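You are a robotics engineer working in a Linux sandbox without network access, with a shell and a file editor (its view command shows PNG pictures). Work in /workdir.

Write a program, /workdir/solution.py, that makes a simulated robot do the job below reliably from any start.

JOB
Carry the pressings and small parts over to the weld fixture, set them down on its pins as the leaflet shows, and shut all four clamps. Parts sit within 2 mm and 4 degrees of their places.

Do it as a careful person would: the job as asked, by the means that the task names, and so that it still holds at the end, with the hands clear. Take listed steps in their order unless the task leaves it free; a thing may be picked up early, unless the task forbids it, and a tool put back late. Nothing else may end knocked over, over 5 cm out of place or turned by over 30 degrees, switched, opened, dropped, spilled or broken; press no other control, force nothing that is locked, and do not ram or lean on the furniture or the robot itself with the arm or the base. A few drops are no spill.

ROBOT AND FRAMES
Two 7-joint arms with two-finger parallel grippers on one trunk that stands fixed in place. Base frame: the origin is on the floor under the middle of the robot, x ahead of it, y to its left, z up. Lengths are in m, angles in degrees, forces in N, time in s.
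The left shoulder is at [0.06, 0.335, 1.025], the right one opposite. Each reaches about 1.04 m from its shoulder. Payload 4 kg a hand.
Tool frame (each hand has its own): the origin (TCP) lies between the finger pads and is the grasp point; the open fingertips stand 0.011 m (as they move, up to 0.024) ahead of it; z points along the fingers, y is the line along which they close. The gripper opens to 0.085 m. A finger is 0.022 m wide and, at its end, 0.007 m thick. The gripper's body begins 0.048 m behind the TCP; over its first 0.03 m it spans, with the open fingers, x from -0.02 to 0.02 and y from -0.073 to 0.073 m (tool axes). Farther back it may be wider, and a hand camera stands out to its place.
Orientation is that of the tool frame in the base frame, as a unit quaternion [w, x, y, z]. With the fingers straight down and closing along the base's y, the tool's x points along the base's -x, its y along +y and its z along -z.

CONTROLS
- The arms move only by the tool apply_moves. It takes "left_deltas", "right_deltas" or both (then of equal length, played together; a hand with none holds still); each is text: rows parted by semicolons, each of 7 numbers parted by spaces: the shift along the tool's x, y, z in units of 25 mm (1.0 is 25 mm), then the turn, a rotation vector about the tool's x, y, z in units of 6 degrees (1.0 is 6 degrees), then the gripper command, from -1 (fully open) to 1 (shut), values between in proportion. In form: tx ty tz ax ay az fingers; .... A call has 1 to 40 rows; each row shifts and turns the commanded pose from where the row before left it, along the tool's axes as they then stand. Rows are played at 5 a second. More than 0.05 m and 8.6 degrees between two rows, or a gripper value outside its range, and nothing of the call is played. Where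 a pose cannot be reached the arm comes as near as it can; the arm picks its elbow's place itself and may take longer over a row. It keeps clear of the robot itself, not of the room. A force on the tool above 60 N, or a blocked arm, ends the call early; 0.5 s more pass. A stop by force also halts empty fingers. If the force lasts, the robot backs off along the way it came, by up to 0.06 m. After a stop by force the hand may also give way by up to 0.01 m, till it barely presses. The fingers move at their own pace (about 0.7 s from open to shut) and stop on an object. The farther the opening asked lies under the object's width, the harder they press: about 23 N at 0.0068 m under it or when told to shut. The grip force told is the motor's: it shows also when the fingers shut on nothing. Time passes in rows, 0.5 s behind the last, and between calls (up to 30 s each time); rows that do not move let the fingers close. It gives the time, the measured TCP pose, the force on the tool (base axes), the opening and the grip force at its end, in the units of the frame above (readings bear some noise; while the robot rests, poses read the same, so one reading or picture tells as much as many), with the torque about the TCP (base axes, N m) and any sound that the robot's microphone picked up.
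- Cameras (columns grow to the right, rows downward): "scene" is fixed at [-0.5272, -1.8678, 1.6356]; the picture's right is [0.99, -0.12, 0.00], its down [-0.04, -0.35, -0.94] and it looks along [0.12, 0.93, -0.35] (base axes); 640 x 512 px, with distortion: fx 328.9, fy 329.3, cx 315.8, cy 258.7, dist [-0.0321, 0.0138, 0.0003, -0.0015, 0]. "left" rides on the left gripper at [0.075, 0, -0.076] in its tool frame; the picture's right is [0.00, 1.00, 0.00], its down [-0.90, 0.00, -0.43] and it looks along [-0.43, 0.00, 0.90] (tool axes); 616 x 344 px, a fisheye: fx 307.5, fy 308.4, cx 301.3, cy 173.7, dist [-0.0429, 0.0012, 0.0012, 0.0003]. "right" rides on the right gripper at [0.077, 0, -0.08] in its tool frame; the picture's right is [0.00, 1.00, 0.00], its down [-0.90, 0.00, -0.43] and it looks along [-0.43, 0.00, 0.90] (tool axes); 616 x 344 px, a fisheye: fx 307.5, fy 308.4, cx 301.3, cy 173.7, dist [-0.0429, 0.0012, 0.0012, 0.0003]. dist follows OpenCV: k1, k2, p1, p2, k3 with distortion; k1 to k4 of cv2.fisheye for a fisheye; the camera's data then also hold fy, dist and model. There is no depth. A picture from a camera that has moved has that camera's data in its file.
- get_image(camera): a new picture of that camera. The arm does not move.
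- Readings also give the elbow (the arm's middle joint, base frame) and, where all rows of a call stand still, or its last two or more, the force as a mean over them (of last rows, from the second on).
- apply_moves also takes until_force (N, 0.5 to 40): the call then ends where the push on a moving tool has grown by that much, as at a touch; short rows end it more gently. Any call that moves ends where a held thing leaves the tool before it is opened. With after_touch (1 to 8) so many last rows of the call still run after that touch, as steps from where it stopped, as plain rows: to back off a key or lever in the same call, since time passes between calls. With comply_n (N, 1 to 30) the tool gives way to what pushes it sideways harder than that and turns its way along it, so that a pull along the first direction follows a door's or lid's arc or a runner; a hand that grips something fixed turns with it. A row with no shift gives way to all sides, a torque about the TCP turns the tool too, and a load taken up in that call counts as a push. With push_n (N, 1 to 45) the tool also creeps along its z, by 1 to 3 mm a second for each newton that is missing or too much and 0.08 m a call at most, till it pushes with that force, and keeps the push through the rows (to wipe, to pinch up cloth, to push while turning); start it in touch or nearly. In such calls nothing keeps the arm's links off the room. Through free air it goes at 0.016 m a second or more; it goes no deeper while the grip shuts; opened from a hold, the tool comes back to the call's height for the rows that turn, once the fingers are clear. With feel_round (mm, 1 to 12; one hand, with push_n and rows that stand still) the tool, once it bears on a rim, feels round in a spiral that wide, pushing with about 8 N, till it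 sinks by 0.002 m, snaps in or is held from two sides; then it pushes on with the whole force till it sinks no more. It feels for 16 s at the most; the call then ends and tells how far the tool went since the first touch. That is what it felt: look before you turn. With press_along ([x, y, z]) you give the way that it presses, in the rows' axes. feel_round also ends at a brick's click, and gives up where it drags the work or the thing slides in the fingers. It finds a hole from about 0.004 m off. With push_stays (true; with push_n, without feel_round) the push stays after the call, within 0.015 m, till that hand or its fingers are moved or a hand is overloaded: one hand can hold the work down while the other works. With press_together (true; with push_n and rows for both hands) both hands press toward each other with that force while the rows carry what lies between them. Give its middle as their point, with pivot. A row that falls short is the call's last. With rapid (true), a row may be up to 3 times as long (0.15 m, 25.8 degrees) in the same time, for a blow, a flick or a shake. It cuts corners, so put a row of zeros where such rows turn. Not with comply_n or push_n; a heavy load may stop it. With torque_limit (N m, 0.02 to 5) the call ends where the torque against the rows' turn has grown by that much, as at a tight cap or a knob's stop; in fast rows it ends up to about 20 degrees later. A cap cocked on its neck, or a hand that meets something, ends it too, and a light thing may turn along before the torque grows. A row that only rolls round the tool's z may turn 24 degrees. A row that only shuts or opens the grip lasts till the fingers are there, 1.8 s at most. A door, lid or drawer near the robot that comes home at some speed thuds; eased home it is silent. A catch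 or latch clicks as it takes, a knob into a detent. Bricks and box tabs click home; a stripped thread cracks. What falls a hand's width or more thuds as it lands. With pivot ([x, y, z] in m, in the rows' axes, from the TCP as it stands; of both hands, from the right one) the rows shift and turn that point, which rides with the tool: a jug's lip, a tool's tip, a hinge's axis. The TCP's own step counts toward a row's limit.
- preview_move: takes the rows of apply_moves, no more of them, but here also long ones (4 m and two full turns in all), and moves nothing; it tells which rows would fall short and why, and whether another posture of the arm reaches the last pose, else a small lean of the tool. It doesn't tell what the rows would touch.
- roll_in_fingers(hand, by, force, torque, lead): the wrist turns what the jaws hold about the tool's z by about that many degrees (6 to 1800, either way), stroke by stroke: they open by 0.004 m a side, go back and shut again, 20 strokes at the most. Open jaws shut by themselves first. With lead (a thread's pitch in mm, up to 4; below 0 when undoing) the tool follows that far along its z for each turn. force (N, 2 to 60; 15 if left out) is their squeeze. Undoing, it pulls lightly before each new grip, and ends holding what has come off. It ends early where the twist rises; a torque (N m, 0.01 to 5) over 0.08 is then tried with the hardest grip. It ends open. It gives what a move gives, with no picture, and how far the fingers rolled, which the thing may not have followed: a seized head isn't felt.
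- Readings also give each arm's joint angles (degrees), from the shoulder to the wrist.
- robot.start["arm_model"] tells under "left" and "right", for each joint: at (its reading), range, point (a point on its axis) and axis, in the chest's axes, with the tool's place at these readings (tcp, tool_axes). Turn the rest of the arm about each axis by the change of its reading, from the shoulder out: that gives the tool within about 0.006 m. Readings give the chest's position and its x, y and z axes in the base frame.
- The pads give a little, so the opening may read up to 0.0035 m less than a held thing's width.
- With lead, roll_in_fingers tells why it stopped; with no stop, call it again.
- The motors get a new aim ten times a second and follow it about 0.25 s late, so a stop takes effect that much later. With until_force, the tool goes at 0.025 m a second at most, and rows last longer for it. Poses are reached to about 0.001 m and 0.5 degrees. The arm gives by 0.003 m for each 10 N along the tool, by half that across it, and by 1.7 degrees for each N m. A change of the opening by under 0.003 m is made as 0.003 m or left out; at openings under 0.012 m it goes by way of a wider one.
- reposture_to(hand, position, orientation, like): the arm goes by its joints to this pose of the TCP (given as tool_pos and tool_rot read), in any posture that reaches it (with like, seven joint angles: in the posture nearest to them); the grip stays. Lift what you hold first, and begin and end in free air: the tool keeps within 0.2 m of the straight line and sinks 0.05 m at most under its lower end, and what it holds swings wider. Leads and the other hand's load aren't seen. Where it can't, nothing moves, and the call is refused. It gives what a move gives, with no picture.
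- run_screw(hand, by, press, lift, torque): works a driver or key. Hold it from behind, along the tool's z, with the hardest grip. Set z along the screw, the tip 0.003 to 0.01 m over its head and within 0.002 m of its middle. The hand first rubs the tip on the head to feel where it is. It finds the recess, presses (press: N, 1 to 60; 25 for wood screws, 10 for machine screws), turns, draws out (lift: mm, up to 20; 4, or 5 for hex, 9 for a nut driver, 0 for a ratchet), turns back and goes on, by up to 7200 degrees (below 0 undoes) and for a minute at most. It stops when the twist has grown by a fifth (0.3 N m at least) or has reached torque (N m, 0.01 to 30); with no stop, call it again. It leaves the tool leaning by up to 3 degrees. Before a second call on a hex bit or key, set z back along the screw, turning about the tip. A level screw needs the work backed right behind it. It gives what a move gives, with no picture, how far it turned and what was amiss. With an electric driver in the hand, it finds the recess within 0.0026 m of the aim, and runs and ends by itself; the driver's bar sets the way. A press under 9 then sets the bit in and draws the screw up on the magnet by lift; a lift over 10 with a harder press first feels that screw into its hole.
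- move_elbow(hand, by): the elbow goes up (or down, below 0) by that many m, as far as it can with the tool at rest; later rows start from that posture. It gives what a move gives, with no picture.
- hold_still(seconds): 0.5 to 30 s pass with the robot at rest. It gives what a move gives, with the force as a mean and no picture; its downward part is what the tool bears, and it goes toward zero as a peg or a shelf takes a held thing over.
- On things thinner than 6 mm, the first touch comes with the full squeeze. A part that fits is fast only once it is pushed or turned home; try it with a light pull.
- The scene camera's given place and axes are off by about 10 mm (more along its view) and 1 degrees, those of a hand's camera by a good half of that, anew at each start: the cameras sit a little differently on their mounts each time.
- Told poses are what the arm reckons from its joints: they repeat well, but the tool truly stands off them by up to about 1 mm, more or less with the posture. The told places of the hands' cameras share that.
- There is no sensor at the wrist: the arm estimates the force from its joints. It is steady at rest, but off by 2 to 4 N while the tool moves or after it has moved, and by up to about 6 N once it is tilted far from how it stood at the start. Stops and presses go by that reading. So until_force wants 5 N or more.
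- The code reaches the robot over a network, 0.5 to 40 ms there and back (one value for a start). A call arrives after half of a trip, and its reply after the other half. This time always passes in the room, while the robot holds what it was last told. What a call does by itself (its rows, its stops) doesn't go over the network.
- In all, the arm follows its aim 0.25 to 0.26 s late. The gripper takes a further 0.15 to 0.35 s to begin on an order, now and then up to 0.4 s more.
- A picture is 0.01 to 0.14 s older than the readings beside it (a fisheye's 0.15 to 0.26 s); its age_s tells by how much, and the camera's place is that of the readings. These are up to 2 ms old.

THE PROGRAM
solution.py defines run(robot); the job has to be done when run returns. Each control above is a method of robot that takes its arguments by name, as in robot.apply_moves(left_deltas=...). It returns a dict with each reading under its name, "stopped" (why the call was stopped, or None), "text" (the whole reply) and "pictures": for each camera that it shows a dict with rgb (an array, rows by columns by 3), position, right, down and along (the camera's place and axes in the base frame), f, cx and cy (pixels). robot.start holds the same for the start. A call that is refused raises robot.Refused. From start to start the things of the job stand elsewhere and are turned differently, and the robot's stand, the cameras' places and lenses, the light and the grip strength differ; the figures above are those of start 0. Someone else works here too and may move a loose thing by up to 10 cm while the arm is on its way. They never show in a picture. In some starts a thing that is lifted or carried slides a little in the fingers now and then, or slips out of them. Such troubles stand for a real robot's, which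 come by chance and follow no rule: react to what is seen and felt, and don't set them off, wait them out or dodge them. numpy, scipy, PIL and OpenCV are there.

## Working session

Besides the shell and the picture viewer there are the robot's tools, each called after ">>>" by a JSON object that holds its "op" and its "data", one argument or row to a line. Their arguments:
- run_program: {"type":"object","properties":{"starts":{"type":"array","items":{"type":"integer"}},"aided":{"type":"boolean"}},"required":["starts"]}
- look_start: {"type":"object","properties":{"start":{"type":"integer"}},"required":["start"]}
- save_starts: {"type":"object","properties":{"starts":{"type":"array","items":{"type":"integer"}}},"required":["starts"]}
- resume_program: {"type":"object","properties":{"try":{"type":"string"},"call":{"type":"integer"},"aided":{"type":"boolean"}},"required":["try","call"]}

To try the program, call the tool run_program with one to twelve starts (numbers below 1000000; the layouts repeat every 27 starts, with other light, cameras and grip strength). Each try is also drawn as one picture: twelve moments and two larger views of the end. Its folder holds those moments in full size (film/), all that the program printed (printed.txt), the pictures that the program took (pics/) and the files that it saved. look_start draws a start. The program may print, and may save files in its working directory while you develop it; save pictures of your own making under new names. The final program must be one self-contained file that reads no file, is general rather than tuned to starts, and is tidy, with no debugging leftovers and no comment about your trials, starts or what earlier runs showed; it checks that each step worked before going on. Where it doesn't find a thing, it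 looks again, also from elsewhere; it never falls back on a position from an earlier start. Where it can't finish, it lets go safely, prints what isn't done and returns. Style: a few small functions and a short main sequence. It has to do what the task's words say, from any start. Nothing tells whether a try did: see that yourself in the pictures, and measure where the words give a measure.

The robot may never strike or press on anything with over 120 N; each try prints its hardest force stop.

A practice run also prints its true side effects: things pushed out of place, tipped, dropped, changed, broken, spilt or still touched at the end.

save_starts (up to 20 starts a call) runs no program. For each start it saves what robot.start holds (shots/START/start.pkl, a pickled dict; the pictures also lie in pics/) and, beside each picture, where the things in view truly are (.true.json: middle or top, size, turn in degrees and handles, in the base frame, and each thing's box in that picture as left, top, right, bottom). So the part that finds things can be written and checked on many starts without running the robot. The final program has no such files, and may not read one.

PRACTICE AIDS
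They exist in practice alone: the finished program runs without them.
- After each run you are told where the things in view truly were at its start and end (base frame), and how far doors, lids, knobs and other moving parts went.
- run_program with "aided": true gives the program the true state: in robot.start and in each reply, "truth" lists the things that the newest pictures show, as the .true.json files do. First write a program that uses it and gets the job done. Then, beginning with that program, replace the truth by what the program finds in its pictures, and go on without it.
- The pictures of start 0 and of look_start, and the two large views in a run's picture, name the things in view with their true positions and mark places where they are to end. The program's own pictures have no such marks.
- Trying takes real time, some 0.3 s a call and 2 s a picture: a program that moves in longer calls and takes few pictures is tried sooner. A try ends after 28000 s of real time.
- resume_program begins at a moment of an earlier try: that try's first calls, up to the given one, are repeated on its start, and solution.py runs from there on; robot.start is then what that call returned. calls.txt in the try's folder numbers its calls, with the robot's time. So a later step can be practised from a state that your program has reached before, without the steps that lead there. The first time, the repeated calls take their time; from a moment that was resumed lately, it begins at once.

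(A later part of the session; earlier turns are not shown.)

```bash
cd /workdir; cat src/10_geometry.py src/20_models.py
```

```text
from collections import namedtuple
from copy import copy
from functools import cached_property, lru_cache
from itertools import chain

import cv2
import numpy as np
from scipy.spatial import ConvexHull, cKDTree
from scipy.spatial.transform import Rotation


# ---------------------------------------------------------------- poses (4 x 4, mm and degrees)

def shift(x=0., y=0., z=0.):
    pose = np.eye(4)
    pose[:3, 3] = x, y, z
    return pose


def turn(x=0., y=0., z=0.):
    pose = np.eye(4)
    pose[:3, :3] = Rotation.from_rotvec([x, y, z], degrees=True).as_matrix()
    return pose


def lean(bearing, tilt):
    """A tool's turn: the fingers tilt out from the vertical toward a bearing, the camera on their outer side."""
    return turn(z=bearing) @ turn(y=-tilt) @ turn(x=180)


def nudge(v):
    """The pose of a shift v[:3] and a rotation vector v[3:]."""
    return shift(*v[:3]) @ turn(*v[3:])


def between(a, b):
    """The nudge that leads from pose a to pose b, in a's axes."""
    d = inv(a) @ b
    return np.r_[d[:3, 3], Rotation.from_matrix(d[:3, :3]).as_rotvec(degrees=True)]


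def inv(pose):
    out = np.eye(4)
    out[:3, :3] = pose[:3, :3].T
    out[:3, 3] = -pose[:3, :3].T @ pose[:3, 3]
    return out


def put(pose, points):
    return np.asarray(points, float) @ pose[:3, :3].T + pose[:3, 3]


def heading(v):
    return np.degrees(np.arctan2(v[1], v[0]))


def wrap(angle, period=360.):
    return (angle + period / 2) % period - period / 2


def tilt_of(pose):
    return np.degrees(np.arccos(np.clip(pose[2, 2], -1, 1)))


# ---------------------------------------------------------------- shapes

class Solid:
    """A convex body, with its faces as half spaces and its edges with their two normals."""

    def __init__(self, points, matched=True):
        self.points, self.matched = np.array(points, float), matched
        hull = ConvexHull(self.points)
        self.triangles, self.planes = hull.simplices, np.unique(hull.equations.round(6), axis=0)
        self.edges = np.array([
            [*self.points[np.delete(hull.simplices[i], k)], hull.equations[i, :3], hull.equations[j, :3]]
            for i in range(len(hull.simplices)) for k, j in enumerate(hull.neighbors[i])
            if i < j and hull.equations[i, :3] @ hull.equations[j, :3] < 0.9999])

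    def skin(self):
        """Points all over the surface, about 2 mm apart."""
        for corners in self.points[self.triangles]:
            a, b, c = corners[np.argsort(-np.linalg.norm(np.roll(corners, 1, 0) - np.roll(corners, 2, 0), axis=1))]
            u, v = np.meshgrid(*(np.linspace(0, 1, int(np.linalg.norm(d - a) / 2) + 2) for d in (b, c)))
            yield (a + u[..., None] * (b - a) + v[..., None] * (c - a))[u + v < 1.001]

    def hides(self, points, eye):
        depth = points @ self.planes[:, :3].T + self.planes[:, 3] + 0.3
        rate = (eye - points) @ self.planes[:, :3].T
        cross = -depth / np.where(np.abs(rate) < 1e-9, 1e-9, rate)
        enter = np.where(rate <= -1e-9, cross, 0).max(1)
        leave = np.where(rate > -1e-9, cross, 1).min(1)
        return np.maximum(enter, 0) < np.minimum(leave, 1)


def box(x, y, z, matched=True):
    """Each side is a range, or a half width about zero."""
    x, y, z = ((-s, s) if np.isscalar(s) else s for s in (x, y, z))
    return Solid([(a, b, c) for a in x for b in y for c in z], matched)


def circle(x, y, z, radius, sides=20):
    a = np.arange(sides) * 2 * np.pi / sides
    return np.c_[x + radius * np.cos(a), y + radius * np.sin(a), np.full(sides, z)]


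def post(x, y, levels, sides=20, matched=True):
    """An upright round body through (height, radius) levels."""
    return Solid(np.vstack([circle(x, y, z, r, sides) for z, r in levels]), matched)


def rim(points, up=1.):
    """The edges of a hole or a mark in a level face."""
    return np.array([[a, b, (0, 0, up), (0, 0, up / 2)] for a, b in zip(points, np.roll(points, 1, 0))])


class Shape:
    def __init__(self, solids, rims=(), spacing=3.):
        self.solids, self.rims, self.spacing = solids, rims, spacing
        edges = np.vstack([s.edges for s in solids if s.matched] + list(rims))
        length = np.linalg.norm(edges[:, 1] - edges[:, 0], axis=1)
        count = np.ceil(length / spacing).astype(int)
        along = np.concatenate([(np.arange(n) + .5) / n for n in count])[:, None]
        edges = np.repeat(edges, count, 0)
        points = edges[:, 0] + along * (edges[:, 1] - edges[:, 0])
        self.points, self.normals = points, edges[:, 2:]
        self.tangents = (edges[:, 1] - edges[:, 0]) / np.repeat(length, count)[:, None]
        self.sharp = (edges[:, 2] * edges[:, 3]).sum(1) < 0.7
        self.corners = np.vstack([s.points for s in solids])
        self.middles = np.array([s.points.mean(0) for s in solids])
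        self.radii = np.array([np.linalg.norm(s.points - s.points.mean(0), axis=1).max() for s in solids])

    def moved(self, pose):
        rims = [rim @ pose[:3, :3].T + np.outer((1, 1, 0, 0), pose[:3, 3]) for rim in self.rims]
        return Shape([Solid(put(pose, solid.points), solid.matched) for solid in self.solids], rims, self.spacing)

    def resting(self, rotation):
        """The pose in which the shape, so turned, stands on the origin."""
        corners = put(rotation, self.corners)
        return shift(*-(corners.min(0) + corners.max(0))[:2] / 2, -corners[:, 2].min()) @ rotation

    def foot(self, pose):
        """The point under the shape's origin, level with its lowest corner."""
        return np.r_[pose[:2, 3], put(pose, self.corners)[:, 2].min()]

    @cached_property
    def skin(self):
        return np.vstack([points for solid in self.solids for points in solid.skin()])

    def hides(self, points, eye):
        hidden = np.zeros(len(points), bool)
        if len(points):
            middle = points.mean(0)
            sight, spread = eye - middle, np.linalg.norm(points - middle, axis=1).max()
            along = np.clip((self.middles - middle) @ sight / (sight @ sight), 0, 1)
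            near = np.linalg.norm(self.middles - middle - along[:, None] * sight, axis=1) < self.radii + spread
            for k in np.flatnonzero(near):
                hidden |= self.solids[k].hides(points, eye)
        return hidden

    def outline(self, eye):
        """Which edge points an eye sees, at a place in the shape's own frame."""
        facing = np.einsum('ijk,ik->ij', self.normals, eye - self.points) > 0
        index = np.flatnonzero(np.where(self.sharp, facing.any(1), facing[:, 0] != facing[:, 1]))
        return index[~self.hides(self.points[index], eye)]


# ---------------------------------------------------------------- the gripper, the fixture and the parts

BENCH, BENCH_EDGE, RACK_TOP = 740., -235., 24.
PIN_Y, PIN_TIP = 70., 100.
SIDES = (1, -1)
LEVER_SHUT, LEVER_OPEN = 0., 95.


def fingertip(opening):
    """How far the fingertips stand ahead of the TCP."""
    return np.sqrt(57 ** 2 - (opening / 2 - 5) ** 2) - 32.3


@lru_cache(None)
def fingers(opening):
    half, tip = opening / 2, fingertip(opening)
    pads = [box(12.5, (s * (half - 1), s * (half + 10)), (tip - 40, tip + 1.5)) for s in SIDES]
    links = [box(21, (s * (half - 8), s * (half + 34)), (-60, tip - 33)) for s in SIDES]
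    return pads + links


OPEN_PADS = Shape([box(11, (s * a, s * b), (fingertip(85) - 37.5, fingertip(85)))
                   for a, b in ((42.5, 43.8), (43.8, 49.5)) for s in SIDES], spacing=1.5)


@lru_cache(None)
def hand_balls(opening):
    """The hand, its camera and the wrist as balls (x, y, z, radius) in the tool frame."""
    half, tip = opening / 2, fingertip(opening)
    finger = [(x, half + 3.5, tip - back, 3.5) for x in (-7.5, 0, 7.5) for back in (3, 9, 15, 22, 29)]
    finger += [(0, half + 8.5, tip - back, 5) for back in (10, 18, 26)]
    link = np.linspace((1.25 * half + 12, tip - 47), (56 + .15 * half, -64 - .52 * half), 4)
    finger += [(x * s, y, z, r) for s in SIDES for x, y, z, r in (
        (5, half + 8, tip - 37, 9), (9, half / 2 + 8, tip - 56, 11), *((5, y, z, 11) for y, z in link))]
    finger += [(0, 20, -68, 21), (0, 34, -88, 21), (-44, 5, -96, 15), (-44, 5, -112, 15), (55, 28, -162, 22)]
    body = [(x, y, z, 14) for x, y, z in circle(0, 0, -113, 25, 10)] + [(80, 0, -100, 24), (52, 0, -114, 14), (55, 0, -162, 22)]
    body += [(0, 0, z, r) for z, r in ((-88, 23), (-138, 40), (-180, 46), (-220, 48), (-260, 50), (-305, 55))]
    return np.array(body + [(x, s * y, z, r) for x, y, z, r in finger for s in SIDES])


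def hinge(x, y, z, facing):
    """A clamp's frame: its lever turns about y, and x points in over the work."""
    return shift(x, y, z) @ turn(z=facing)


CLAMPS = {'left front': hinge(-79, 108, 60, 0), 'right front': hinge(-79, -108, 60, 0),
          'left end': hinge(0, 168, 88, -90), 'right end': hinge(0, -168, 88, 90)}
LEVER = Shape([post(0, 0, [(32.3, 6.5), (37, 8.4), (80, 8.4), (85.3, 5.5)]), box(6, 4, (0, 36), False),
               box((-6, 60), 5, 7, False), box((46, 62), 8, (-19, 16), False)], spacing=2)


def lever_pose(clamp, angle):
    return CLAMPS[clamp] @ turn(y=-angle)


def fixture_solids():
    solids = [box((-101, 91), 189, (0, 16))]
    for s in SIDES:
        solids += [box(45.7, (s * 100, s * 124), (16, 32.5)), box(14.7, (s * 154, s * 182.5), (16, 66)),
                   box((-93, -65.5), (s * 93.3, s * 122.8), (16, 38)),
                   post(0, s * PIN_Y, [(16, 15.9), (22, 15.9)]), post(0, s * PIN_Y, [(22, 10.9), (40.5, 10.9)]),
                   post(0, s * PIN_Y, [(40.5, 4.5), (84, 4.5), (PIN_TIP, 1.3)])]
        solids += [box((t * 21, t * 45), (s * 101.2, s * 122.9), (32.5, 40.5)) for t in SIDES]
        solids += [post(x, s * 172, [(16, 5.3), (20, 5.3)], 12) for x in (-85, 75)]
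        for x, y in ((-61.6, s * 35), (69.4, s * 122)):
            solids += [post(x, y, [(16, 10.8), (19, 10.8)]), post(x, y, [(19, 8.9), (74, 8.9), (88, 4.6)])]
    return solids + [Solid(put(pose, box(13, 12, (-22, 9)).points), False) for pose in CLAMPS.values()]


def walls(foot, head, thickness, length):
    """A pair of sloping walls along y, each from an outer (x, z) at its foot to one at its head."""
    return [Solid([(s * (x - d), y, z) for x, z in (foot, head) for d in (0, thickness) for y in (length, -length)])
            for s in SIDES]


def pin_holes(z, radius, up=1.):
    return [rim(circle(0, s * PIN_Y, z, radius), up) for s in SIDES]


FIXTURE = Shape(fixture_solids(), spacing=4)
FLOOR = Shape(
    [Solid([(5 + s * x, t * y, z) for x, y in ((55, 132), (52.7, 137.7), (47, 140))
            for s in SIDES for t in SIDES for z in (0, 2)]), box((60.3, 62.3), 106, (2, 26))],
    pin_holes(2, 4.7) + [rim(circle(0, 0, 2, 8.7)), rim(np.array([(43, 18, 2), (43, -18, 2), (54.6, -18, 2), (54.6, 18, 2)]))])
CHANNEL = Shape([box(12.8, 95, (0, 1.5))] + walls((14.3, 0), (15.6, 16), 1.5, 95), pin_holes(1.5, 4.9) + pin_holes(0, 4.9, -1), 2.5)
TUBE = Shape([post(0, 0, [(0, 8.65), (26, 8.65)])], [rim(circle(0, 0, 26, 5.5)), rim(circle(0, 0, 0, 5.5), -1)], 1.5)
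CROSS = Shape(
    [Solid([(s * x, t * 130, z) for x, z in ((23.8, 2), (18.6, 30)) for s in SIDES for t in SIDES]), box(40, 130, (0, 2))],
    pin_holes(30, 4.8) + [rim(circle(0, s * 25, 30, 7.8)) for s in SIDES])
BRACKET = Shape([box(21.5, 20, (20, 22))] + walls((25.3, 0), (21.5, 20), 2, 20),
                [rim(circle(0, 0, 22, 5)), rim(circle(0, 0, 20, 5), -1)], 1.5)
NUT = Shape([post(0, 0, [(0, 12.6), (3, 12.6)]), post(0, 0, [(3, 10.7), (13, 10.7)], 6)],
            [rim(circle(0, 0, 13, 5.4, 6)), rim(circle(0, 0, 0, 5.4), -1)], 1.5)
RACKS = Shape([part for y, half in ((390, 54), (-385, 45)) for part in (
    box(110, (y - 15, y + 15), (0, 7)), *(box((s * 85, s * 105), (y - half, y + half), (0, RACK_TOP)) for s in SIDES))])


# ---------------------------------------------------------------- how the parts lie and how they are held

# pose: the tool's in the part's frame. width, wide: the opening on the part, and to get round it.
Hold = namedtuple('Hold', 'cost pose width wide')
# period: the turn after which a part looks the same. A part that has tumbled is taken with one of the holds
# in turns and set down as righted shows, which is a step nearer to upright.
Lie = namedtuple('Lie', 'shape period holds turns righted', defaults=((), None))
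# roll: how far a part may lean as it goes down the pins. rests: the levels and slopes on which it may lie.
# The first lie is the upright one.
Kind = namedtuple('Kind', 'name seats roll warm rests lies')


def on_tips(tilt, opening):
    """The pose of a tool that tilts toward x and stands on the origin with the lowest edge of its fingertips."""
    return lean(0, tilt) @ shift(11, 0, -fingertip(opening))


def pinches(width, wide, low, top, bearings, at=(0, 0), cost=0., best=20, steepest=64):
    """Holds from the height low up to top, the fingers tilted toward a bearing, their patch of contact centred.

    Each comes also in a dearer form for tight places: higher up, and with the fingers less far open.
    """
    holds = []
    for more, wide, low in ((0, wide, low), (6, max(width + 7, 13), min((low + top) / 2, low + 6))):
        for tilt in (tilt for tilt in (0, 10, 20, 28, 36, 44, 50, 57, 64) if tilt <= steepest):
            t, depth = np.radians(max(tilt, 1)), (top - low) / 2
            middle = (min(depth / np.tan(t), 22 / np.cos(t) - depth * np.tan(t)) - depth * np.tan(t)) / 2
            holds += [Hold(cost + more + abs(tilt - best) / (4 + .3 * best),
                           shift(*at, low) @ turn(z=bearing) @ shift(x=-middle) @ on_tips(tilt, width), width, wide)
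                      for bearing in bearings]
    return holds


def turning_pinches(righted, width, wide, lows, tilts):
    """Holds that close along x, with the fingertips' lowest corner at the heights lows before and after a turn."""
    holds = []
    for tilt in tilts:
        corners = put(lean(90, tilt), [(s * 11, 0, fingertip(width)) for s in SIDES])
        z = lows[0] - corners[:, 2].min()
        y = (lows[1] - put(righted, corners + (0, 0, z))[:, 2].min()) / righted[2, 1]
        holds += [Hold(abs(tilt - np.median(tilts)) / 10, shift(0, y, z) @ lean(90, tilt) @ turn(z=flip), width, wide)
                  for flip in (0, 180)]
    return holds


def tumbled(shape, rotation, period, holds, back, turning=None, above=0.):
    """The lie of a part after a rotation. back is the rotation that rights it, with these holds or with turning ones."""
    shape = shape.moved(shape.resting(rotation))
    righted = shift(z=above) @ shape.resting(back)
    return Lie(shape, period, holds, turning_pinches(righted, *turning) if turning else holds, righted)


def on_pins(z):
    return [shift(0, s * PIN_Y, z) for s in SIDES]


ALONG_Y, QUARTER = (90, -90), (30, 38, 45, 52, 60)
ON_BENCH = [shift(z=z) for z in (0, 16, 44, 74, 54, RACK_TOP)]
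ON_RACK = [shift(z=RACK_TOP), shift(z=14) @ turn(x=10), shift(z=14) @ turn(x=-10), shift(),
           shift(z=13) @ turn(y=14), shift(z=13) @ turn(y=-14), shift(z=43)]
KINDS = [
    Kind('floor pressing', [shift(z=42)], 10, False, ON_RACK, [
        Lie(FLOOR, 360, pinches(2, 24, 4.5, 26, ALONG_Y, (61.3, 0), steepest=50))]),
    Kind('channel', [shift(z=44)], 10, False, ON_BENCH, [
        Lie(CHANNEL, 180, pinches(31, 46, 4, 16, [90], steepest=50)),
        tumbled(CHANNEL, turn(y=85.4), 360, pinches(16, 30, 17, 31, ALONG_Y, steepest=36), turn(y=-38)),
        tumbled(CHANNEL, turn(y=180), 180, pinches(30, 42, 7, 16, [90], steepest=28), turn(y=-62), above=12)]),
    Kind('crush tube', on_pins(45.5), 0, True, ON_BENCH, [
        Lie(TUBE, 15, pinches(17.3, 31, 14, 26, [0])),
        tumbled(TUBE, turn(x=90), 180, pinches(17.3, 29, 3, 14, [90]) + pinches(26, 38, 3, 17, [0]),
                turn(x=-90), (17.3, 29, (2.5, 4), QUARTER))]),
    Kind('cross member', [shift(z=44)], 7, False, ON_RACK, [
        Lie(CROSS, 180, pinches(44, 60, 12, 17, [90], best=0, steepest=50))]),
    Kind('seat bracket', on_pins(54), 0, False, ON_BENCH, [
        Lie(BRACKET, 180, pinches(48, 64, 7, 16, [90]) + pinches(40, 55, 14, 22, [0], cost=2)),
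        tumbled(BRACKET, turn(x=180), 180, pinches(50, 64, 12, 32, [90]) + pinches(2, 20, 11, 22, ALONG_Y, (23.4, 0), 2)
                + pinches(40, 55, 5, 22, (0, 180), (23.4, 0), 2),
                turn(x=-90), (50, 64, (6, 9), QUARTER)),
        tumbled(BRACKET, turn(x=90), 360, pinches(49, 64, 24, 40, ALONG_Y) + pinches(2, 18, 28, 40, (0, 180), (0, -10), 2),
                turn(x=-90), (48, 64, (9, 5), QUARTER)),
        tumbled(BRACKET, turn(x=100.7) @ turn(z=90), 360, pinches(40, 55, 28, 44, ALONG_Y, (0, -10)),
                turn(x=-90), (40, 55, (10, 12), QUARTER))]),
    Kind('weld nut', on_pins(76), 0, True, ON_BENCH, [
        Lie(NUT, 60, pinches(19, 34, 4.5, 13, [30]) + pinches(19, 34, 4.5, 13, [0], cost=4)),
        tumbled(NUT, turn(x=180), 15, pinches(25.5, 37, 5, 18, [0]), turn(x=-73), (25.5, 37, (2.5, 2.5), (22, 30, 37, 44, 51))),
        tumbled(NUT, turn(x=109), 360, pinches(25, 37, 5, 20, ALONG_Y, (0, 5)) + pinches(14, 28, 7, 22, (0, 180), cost=2),
                turn(x=-72), (25, 37, (2.5, 2.5), (12, 20, 28, 36)), above=3)])]
```

```bash
cd /workdir; cat src/30_views.py src/40_arms.py
```

```text
# ---------------------------------------------------------------- pictures and edge fitting

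class View:
    """A hand camera's picture. mount is that camera's own, shared correction."""

    def __init__(self, picture, mount, tool, opening):
        self.rgb = picture['rgb']
        self.smooth = cv2.GaussianBlur(self.rgb.astype(np.float32), (0, 0), 0.6)
        self.focal = np.array([picture['f'], picture['fy']])
        self.centre = np.array([picture['cx'], picture['cy']])
        self.dist = np.array(picture['dist'])
        axes = np.array([picture['right'], picture['down'], picture['along']]).T
        self.told = shift(*np.array(picture['position']) * 1000)
        self.told[:3, :3] = Rotation.from_matrix(axes).as_matrix()
        self.mount, self.tool, self.opening = mount, tool, opening
        self.clear = self.mask_of_fingers()

    @property
    def pose(self):
        return self.told @ nudge(self.mount)

    def pixels(self, local):
        off = np.hypot(local[..., 0], local[..., 1]) + 1e-9
        angle = np.arctan2(off, local[..., 2])
        bent = angle * np.polyval(np.r_[self.dist[::-1], 1], angle ** 2)
        return self.centre + self.focal * local[..., :2] * (bent / off)[..., None]

    def project(self, points):
        return self.pixels(put(inv(self.pose), points))

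    def mask_of_fingers(self):
        mask = np.zeros(self.rgb.shape[:2], np.uint8)
        cv2.circle(mask, tuple(self.centre.astype(int)), 295, 1, -1)
        mask[:3] = mask[-3:] = 0
        for solid in fingers(round(self.opening)):
            mask[self.inside(put(self.tool, solid.points)) > 0] = 0
        return mask

    def inside(self, points):
        """A mask of the points' convex outline."""
        outline = cv2.convexHull(self.project(points).round().astype(np.int32))
        return cv2.fillConvexPoly(np.zeros(self.rgb.shape[:2], np.uint8), outline, 1)

    def of_hand(self):
        """The same view in the tool's frame, with the fingers in it."""
        view = copy(self)
        view.told, view.clear = inv(self.tool) @ self.told, np.ones_like(self.clear)
        return view

    def without(self, things):
        """The same view, blind along the edges of known things (shape, pose)."""
        view = copy(self)
        view.clear = self.clear.copy()
        for shape, pose in things:
            points = put(pose, shape.points[shape.outline(put(inv(pose), self.pose[:3, 3]))])
            for pixel in self.project(points[self.shows(points, [thing for thing in things if thing[1] is not pose])]):
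                cv2.circle(view.clear, tuple(pixel.round().astype(int)), 2, 0, -1)
        return view

    def shows(self, points, covers=()):
        """Which points lie in the picture, behind neither the fingers nor one of the covers (shape, pose)."""
        index = np.flatnonzero(self.sample(self.project(points)[None], self.clear)[0] if len(points) else [])
        for shape, pose in covers:
            index = index[~shape.hides(put(inv(pose), points[index]), put(inv(pose), self.pose[:3, 3]))]
        return index

    def sample(self, pixels, image=None):
        pixels = pixels.astype(np.float32)
        return cv2.remap(self.smooth if image is None else image, pixels[..., 0], pixels[..., 1],
                         cv2.INTER_LINEAR, borderMode=cv2.BORDER_REPLICATE)


def match_edges(view, shape, pose, reach, covers=()):
    """For each edge point in sight, the colour step across it within reach pixels.

    Gives the points' indices, their normals and matches in the picture, and the matches' weights.
    """
    index = shape.outline(put(inv(pose), view.pose[:3, 3]))
    index = index[view.shows(put(pose, shape.points[index]), covers)]
    points = shape.points[index]
    if len(points) == 0:
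        return index, np.zeros((0, 2)), np.zeros((0, 2)), np.zeros(0)
    pixels = view.project(put(pose, points))
    along = view.project(put(pose, points + .1 * shape.tangents[index])) - pixels
    along /= np.linalg.norm(along, axis=1, keepdims=True) + 1e-12
    across = along[:, ::-1] * (1, -1)
    steps = np.arange(-reach - 1, reach + 1.1, .5)
    line = pixels[:, None] + steps[:, None] * across[:, None]
    profile = sum(view.sample(line + side * along[:, None]) for side in (-1.5, 0, 1.5)) / 3
    slope = np.linalg.norm(profile[:, 2:] - profile[:, :-2], axis=2)
    slope *= np.sqrt(40 / (profile.mean((1, 2))[:, None] + 10))
    before, here, after = slope[:, :-2], slope[:, 1:-1], slope[:, 2:]
    merit = np.sqrt(here) * ((here >= before) & (here > after)) * np.exp(-(steps[2:-2] / reach) ** 2)
    best = np.arange(len(points)), merit.argmax(1)
    bend = np.minimum(before[best] - 2 * here[best] + after[best], -1e-6)
    offset = steps[2:-2][best[1]] + np.clip((before[best] - after[best]) / bend / 4, -.25, .25)
    weight = np.clip((here[best] - 3) / 8, 0, 1) * (merit[best] > 0)
    return index, across, pixels + offset[:, None] * across, weight


def agreement(tangents, found):
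    """The share of edge points found, for the level direction of edges that fares worst."""
    weighted, total = (tangents.T * found) @ tangents, tangents.T @ tangents
    shares = np.linalg.eigvals(np.linalg.solve(total + 15 * np.eye(2), weighted + 15 * found.mean() * np.eye(2)))
    return float(shares.real.min())


def fit(shape, pose, views, slack, covers=(), reaches=(6, 4, 3, 2, 2), about=None, mount_slack=(0,) * 6):
    """Moves a shape onto its edges in the views. slack is how far it may go, as a nudge of the frame about.

    With mount_slack the camera's mount is solved too. Gives the pose and its agreement, nan if it is out of sight.
    """
    mount, about = views[0].mount, pose if about is None else about
    slack, rest = np.r_[slack, mount_slack], inv(about) @ pose
    free, state = np.flatnonzero(slack), np.r_[np.zeros(6), mount]

    def misses(s):
        seen = [put(inv(v.told @ nudge(v.mount + s[6:] - mount)) @ about @ nudge(s[:6]) @ rest, shape.points[m[0]])
                for v, m in zip(views, matches)]
        return np.concatenate([((v.pixels(p) - m[2]) * m[1]).sum(1) for v, p, m in zip(views, seen, matches)])

    for reach in reaches:
        matches = [match_edges(v, shape, about @ nudge(state[:6]) @ rest, reach, covers) for v in views]
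        index, strength = (np.concatenate([m[k] for m in matches]) for k in (0, 3))
        if len(index) < 20:
            return pose, np.nan
        miss = misses(state)
        slopes = np.array([misses(state + .01 * np.eye(12)[k]) - miss for k in free]).T / .01
        step = np.zeros(len(free))
        for _ in range(6):
            weight = strength / (1 + ((miss + slopes @ step) / (.25 * reach)) ** 2)
            normal = slopes.T @ (slopes * weight[:, None]) + np.diag(slack[free] ** -2.)
            step = -np.linalg.solve(normal, slopes.T @ (weight * miss) + state[free] / slack[free] ** 2)
        state[free] += step
        mount[:] = state[6:]
    pose = about @ nudge(state[:6]) @ rest
    return pose, agreement(shape.tangents[index] @ pose[:2, :3].T, strength * (np.abs(misses(state)) < 1.))


def warmth(rgb):
    """Near 1 for red, orange, copper and gold, 0 for grey under any tint."""
    return np.clip(((rgb[..., 0] - rgb[..., 2]) / (rgb[..., 0] + 15.) - .25) * 3, 0, 1)


def redness(rgb):
    """Near 1 for red, even under glare, 0 for orange and grey."""
    red, green, blue = np.moveaxis(rgb, -1, 0)
    return np.clip(((red - green - 1.5 * np.maximum(green - blue, 0)) / (red + 10) - .12) * 6, 0, 1)


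def warm_patches(flat):
    return cv2.GaussianBlur(warmth(flat), (0, 0), 1.5)


def edge_directions(flat):
    """A complex number for each cell: its size is the edge's clarity, its angle twice the edge's normal."""
    flat = np.log(flat + 20)
    d = cv2.Sobel(flat, -1, 0, 1) + 1j * cv2.Sobel(flat, -1, 1, 0)
    doubled = (d * d).sum(2)
    d = cv2.GaussianBlur(np.dstack([doubled.real, doubled.imag, (np.abs(d) ** 2).sum(2)]), (0, 0), .7)
    return (d[..., 0] + 1j * d[..., 1]) / (d[..., 2] + .25)


class Ground:
    """A feature of the views, mapped onto level planes about a frame, for a search within a rectangle."""

    def __init__(self, views, feature, frame, half, cell, border):
        self.views, self.feature, self.frame, self.cell, self.fields = views, feature, frame, cell, {}
        self.border = b = int(border / cell)
        self.cells = np.stack(np.meshgrid(*(np.arange(-h - b * cell, h + b * cell + 1, cell) for h in half), indexing='ij'), -1)
        self.grid = self.cells[b:-b, b:-b]

    def field(self, z):
        if z not in self.fields:
            points = put(self.frame, np.dstack([self.cells, np.full(self.cells.shape[:2], z)]))
            total, count = np.zeros(points.shape[:2], np.complex64), np.full(points.shape[:2], .05, np.float32)
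            for view in self.views:
                seen = np.nonzero(view.sample(view.project(points[::8, ::8]), view.clear))
                if len(seen[0]):
                    part = tuple(slice(max(0, 8 * k.min() - 8), 8 * k.max() + 8) for k in seen)
                    pixels, sight = view.project(points[part]), view.pose[:3, 3] - points[part]
                    near = (300 * sight[..., 2] / (sight ** 2).sum(2)) ** 2 * view.sample(pixels, view.clear)
                    total[part] += near * self.feature(view.sample(pixels))
                    count[part] += near
            self.fields[z] = total / count
        return self.fields[z]

    def scores(self, points, marks):
        total, (rows, columns) = np.zeros(self.grid.shape[:2], np.complex64), self.grid.shape[:2]
        for (x, y, z), mark in zip(points, marks):
            i, j = self.border + round(x / self.cell), self.border + round(y / self.cell)
            total += self.field(round(z / 2 / self.cell) * 2 * self.cell)[i:i + rows, j:j + columns] * np.complex64(mark)
        return total.real / len(points)

    def search(self, template, yaws, count, apart):
        """The best (score, level pose) of a template, which gives its points and their marks for a turn."""
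        best, best_yaw = np.full(self.grid.shape[:2], -1.), np.zeros(self.grid.shape[:2])
        for yaw in yaws:
            score = self.scores(*template(turn(z=yaw)))
            best_yaw[score > best], best = yaw, np.maximum(score, best)
        found = []
        for _ in range(count):
            at = np.unravel_index(best.argmax(), best.shape)
            found.append((best[at], self.frame @ shift(*self.grid[at]) @ turn(z=best_yaw[at])))
            best[np.linalg.norm(self.grid - self.grid[at], axis=2) < apart] = -1
        return found


def edge_template(shape, lie):
    index = shape.outline(put(inv(lie), (0, 0, 5000)))
    index = index[np.abs(shape.tangents[index] @ lie[2, :3]) < .5]
    flat = shape.tangents[index] @ lie[:2, :3].T
    rarity = np.cumsum((flat @ np.linalg.inv(flat.T @ flat) * flat).sum(1) ** .7)
    index = index[np.searchsorted(rarity, np.linspace(0, rarity[-1], 90))]

    def template(spin):
        x, y = (spin @ lie)[:2, :3] @ shape.tangents[index].T
        return put(spin @ lie, shape.points[index]), -(x - 1j * y) ** 2
    return template


def paint_template(spin):
    """The fixture's red handles and orange blocks."""
    handles = [put(lever_pose(clamp, LEVER_OPEN), (0, 0, r)) for clamp in CLAMPS for r in (42, 55, 68, 80)]
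    blocks = [(x, s * y, z) for s in SIDES for x, y, z in ((-10, 112, 32), (10, 112, 32), (0, 168, 45), (-79, 108, 30))]
    return put(spin, handles + blocks), np.ones(len(handles + blocks))


# ---------------------------------------------------------------- the arms

WRIST, FOLDED, STRETCHED = 309.5, 275., 729.
CAMERA = shift(76, 0, -78) @ turn(y=-25.5)


def strides(a, b, step):
    """How many rows of a length it takes from one pose to another."""
    d = between(a, b)
    return max(np.linalg.norm(d[:3]) / step, np.linalg.norm(d[3:]) / 6)


def path_through(poses, step):
    """The poses on straight lines from the first through the others, without the first."""
    legs = [(a, between(a, b), int(np.ceil(strides(a, b, step) - 1e-3))) for a, b in zip(poses, poses[1:])]
    return [a @ nudge(d * (k + 1) / count) for a, d, count in legs for k in range(count)] or poses[-1:]


class Arm:
    def __init__(self, robot, name, readings):
        self.robot, self.name, self.readings = robot, name, readings
        self.side = 1 if name == 'left' else -1
        self.shoulder = np.array([60., 335. * self.side, 1025.])
        self.mount, self.parked = np.zeros(6), False
        self.aim, self.asked = self.tool, 85.

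    def read(self, what):
        return np.array(self.readings[f'{self.name}_{what}'])

    @property
    def tool(self):
        pose = shift(*self.read('tool_pos') * 1000)
        pose[:3, :3] = Rotation.from_quat(np.roll(self.read('tool_rot'), -1)).as_matrix()
        return pose

    @property
    def opening(self):
        return float(self.read('width')) * 1000

    def is_loaded(self):
        return self.asked == 0 and self.opening > .8

    def holds(self, width):
        return self.is_loaded() and -3 < self.opening - width < 4

    def wrist(self, pose):
        """Where the wrist is for a tool pose, from the shoulder."""
        return put(pose, (0, 0, -WRIST)) - self.shoulder

    def stretch(self, pose):
        return np.linalg.norm(self.wrist(pose))

    def reaches(self, pose, margin=0.):
        return FOLDED + margin < self.stretch(pose) < STRETCHED - margin

    def twist(self, pose):
        """How far the hand is turned from pointing straight away from the shoulder."""
        return wrap(heading(pose[:3, 1]) + 90 - heading(self.wrist(pose)))

    def strain(self, pose):
        """A cost that grows toward the limits of the arm's joints."""
        twist = abs(self.twist(pose))
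        return (twist / 60) ** 2 + max(0, self.stretch(pose) - 680) / 20 if twist < 125 else np.inf

    def rows(self, poses):
        steps = [between(a, b) / (25, 25, 25, 6, 6, 6) for a, b in zip([self.aim] + poses, poses)]
        text = '; '.join(' '.join(f'{v:.5f}' for v in (*s, 1 - self.asked / 42.5)) for s in steps)
        return {f'{self.name}_deltas': text}

    def play(self, poses, **options):
        """Moves through the poses, a row each. True if the hand came to the last."""
        for batch in (poses[k:k + 40] for k in range(0, len(poses), 40)):
            reply = self.robot.apply_moves(**self.rows(batch), **options)
            self.readings.update(reply)
            if reply['stopped'] or any('out of reach' in name for name in reply) or strides(batch[-1], self.tool, 15) > 1:
                self.aim = self.tool
                return False
            self.aim = batch[-1]
        return True

    def go(self, *goals, step=30., **options):
        """Moves through the goals on straight lines."""
        return self.play(path_through([self.aim, *goals], step), **options)

    def feel(self, *goals, force=10):
        """Moves slowly, and stops at a touch."""
        return self.go(*goals, step=5., until_force=force)

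    def climb(self, way):
        """Follows what is left of a way that leads upward."""
        return self.go(*(pose for pose in way if pose[2, 3] > self.tool[2, 3] + 3))

    def sweep(self, goal):
        """A long move in free air: the wrist cuts the corner, but it and the hand turn by way of the front."""
        ends, poses = (self.aim, goal), []
        wrists = [self.wrist(pose) for pose in ends]
        angles = np.array([(heading(wrist), heading(wrist) + self.twist(pose)) for wrist, pose in zip(wrists, ends)])
        leans = [turn(z=-angle) @ shift(*-pose[:3, 3]) @ pose for angle, pose in zip(angles[:, 1], ends)]
        for s in np.linspace(0, 1, 200):
            (bearing, angle), margin = angles[0] + s * (angles[1] - angles[0]), np.sin(np.pi * s)
            hand = turn(z=angle) @ leans[0] @ nudge(s * between(*leans)) @ shift(z=WRIST)
            height = ends[0][2, 3] + s * (ends[1] - ends[0])[2, 3] - hand[2, 3] - self.shoulder[2]
            far = np.hypot(np.hypot(*(wrists[0] + s * (wrists[1] - wrists[0]))[:2]), height)
            far = np.clip(far, FOLDED + 60 * margin, STRETCHED - 15 * margin)
            poses.append(shift(*self.shoulder + put(turn(z=bearing), (np.sqrt(max(0, far ** 2 - height ** 2)), 0, height))) @ hand)
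        count = 1 + np.floor(199 * max(strides(a, b, 30) for a, b in zip(poses, poses[1:])))
        rows = [poses[round(k)] for k in np.linspace(0, 199, min(int(count), 199) + 1)[1:-1]]
        return self.go(*rows, goal, step=35) or not self.readings['stopped'] and self.detour(goal)

    def detour(self, goal):
        """Comes to a pose by the joints, high enough for the dip that this takes."""
        self.go(shift(z=60) @ self.aim)
        return any(self.reposture(shift(z=z) @ goal) for z in (60, 30, 0)) and self.go(goal)

    def reposture(self, pose):
        """Goes to a pose by the joints, into the arm's plain posture or else into any."""
        plain = [-heading(pose[:3, 3] - self.shoulder), 20, 0, 90, 0, 50, 0]
        for like in ({'like': plain}, {}):
            try:
                self.readings.update(self.robot.reposture_to(
                    hand=self.name, position=list(pose[:3, 3] / 1000),
                    orientation=list(np.roll(Rotation.from_matrix(pose[:3, :3]).as_quat(), 1)), **like))
            except self.robot.Refused:
                continue
            self.aim = self.tool
            return not self.readings['stopped']
        return False

    def is_wound_up(self):
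        angles = self.read('joint angles')
        return angles[1] < -30 or (np.abs(angles[[0, 2, 4]]) > (110, 140, 140)).any()

    def grip(self, opening):
        self.asked = opening
        self.go(self.aim)

    def park(self):
        """Draws the hand back beside the robot."""
        home = shift(280, 540 * self.side, 1060) @ lean(42 * self.side, 20)
        if self.tool[2, 3] < 1000:
            self.sweep(home)
        self.parked = self.reposture(home)

    def unpark(self):
        """Brings the hand out in front of its shoulder, by the joints, so that the arm keeps its plain posture."""
        self.parked = False
        self.reposture(shift(540, 335 * self.side, 1040) @ lean(0, 10))

    def viewpoint(self, target, distance, swing=0., roll=0., best_tilt=25):
        """The nearest tool pose in reach from which the camera faces a target, or None."""
        for far in (distance, distance + 60, distance + 150):
            for tilt in chain(range(best_tilt, 71, 5), range(best_tilt - 5, 10, -5)):
                pose = lean(heading(target - self.shoulder) + swing, tilt) @ turn(z=roll)
                pose[:3, 3] = target - put(pose @ CAMERA, (0, 0, far))
                if self.reaches(pose, 20) and abs(self.twist(pose)) < 100 and pose[2, 3] > BENCH + 185:
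                    return pose
        return None

    def look(self):
        self.readings.update(self.robot.hold_still(seconds=.5))
        self.aim = self.tool
        picture = self.robot.get_image(camera=self.name)['pictures'][self.name]
        return View(picture, self.mount, self.tool, self.opening)
```

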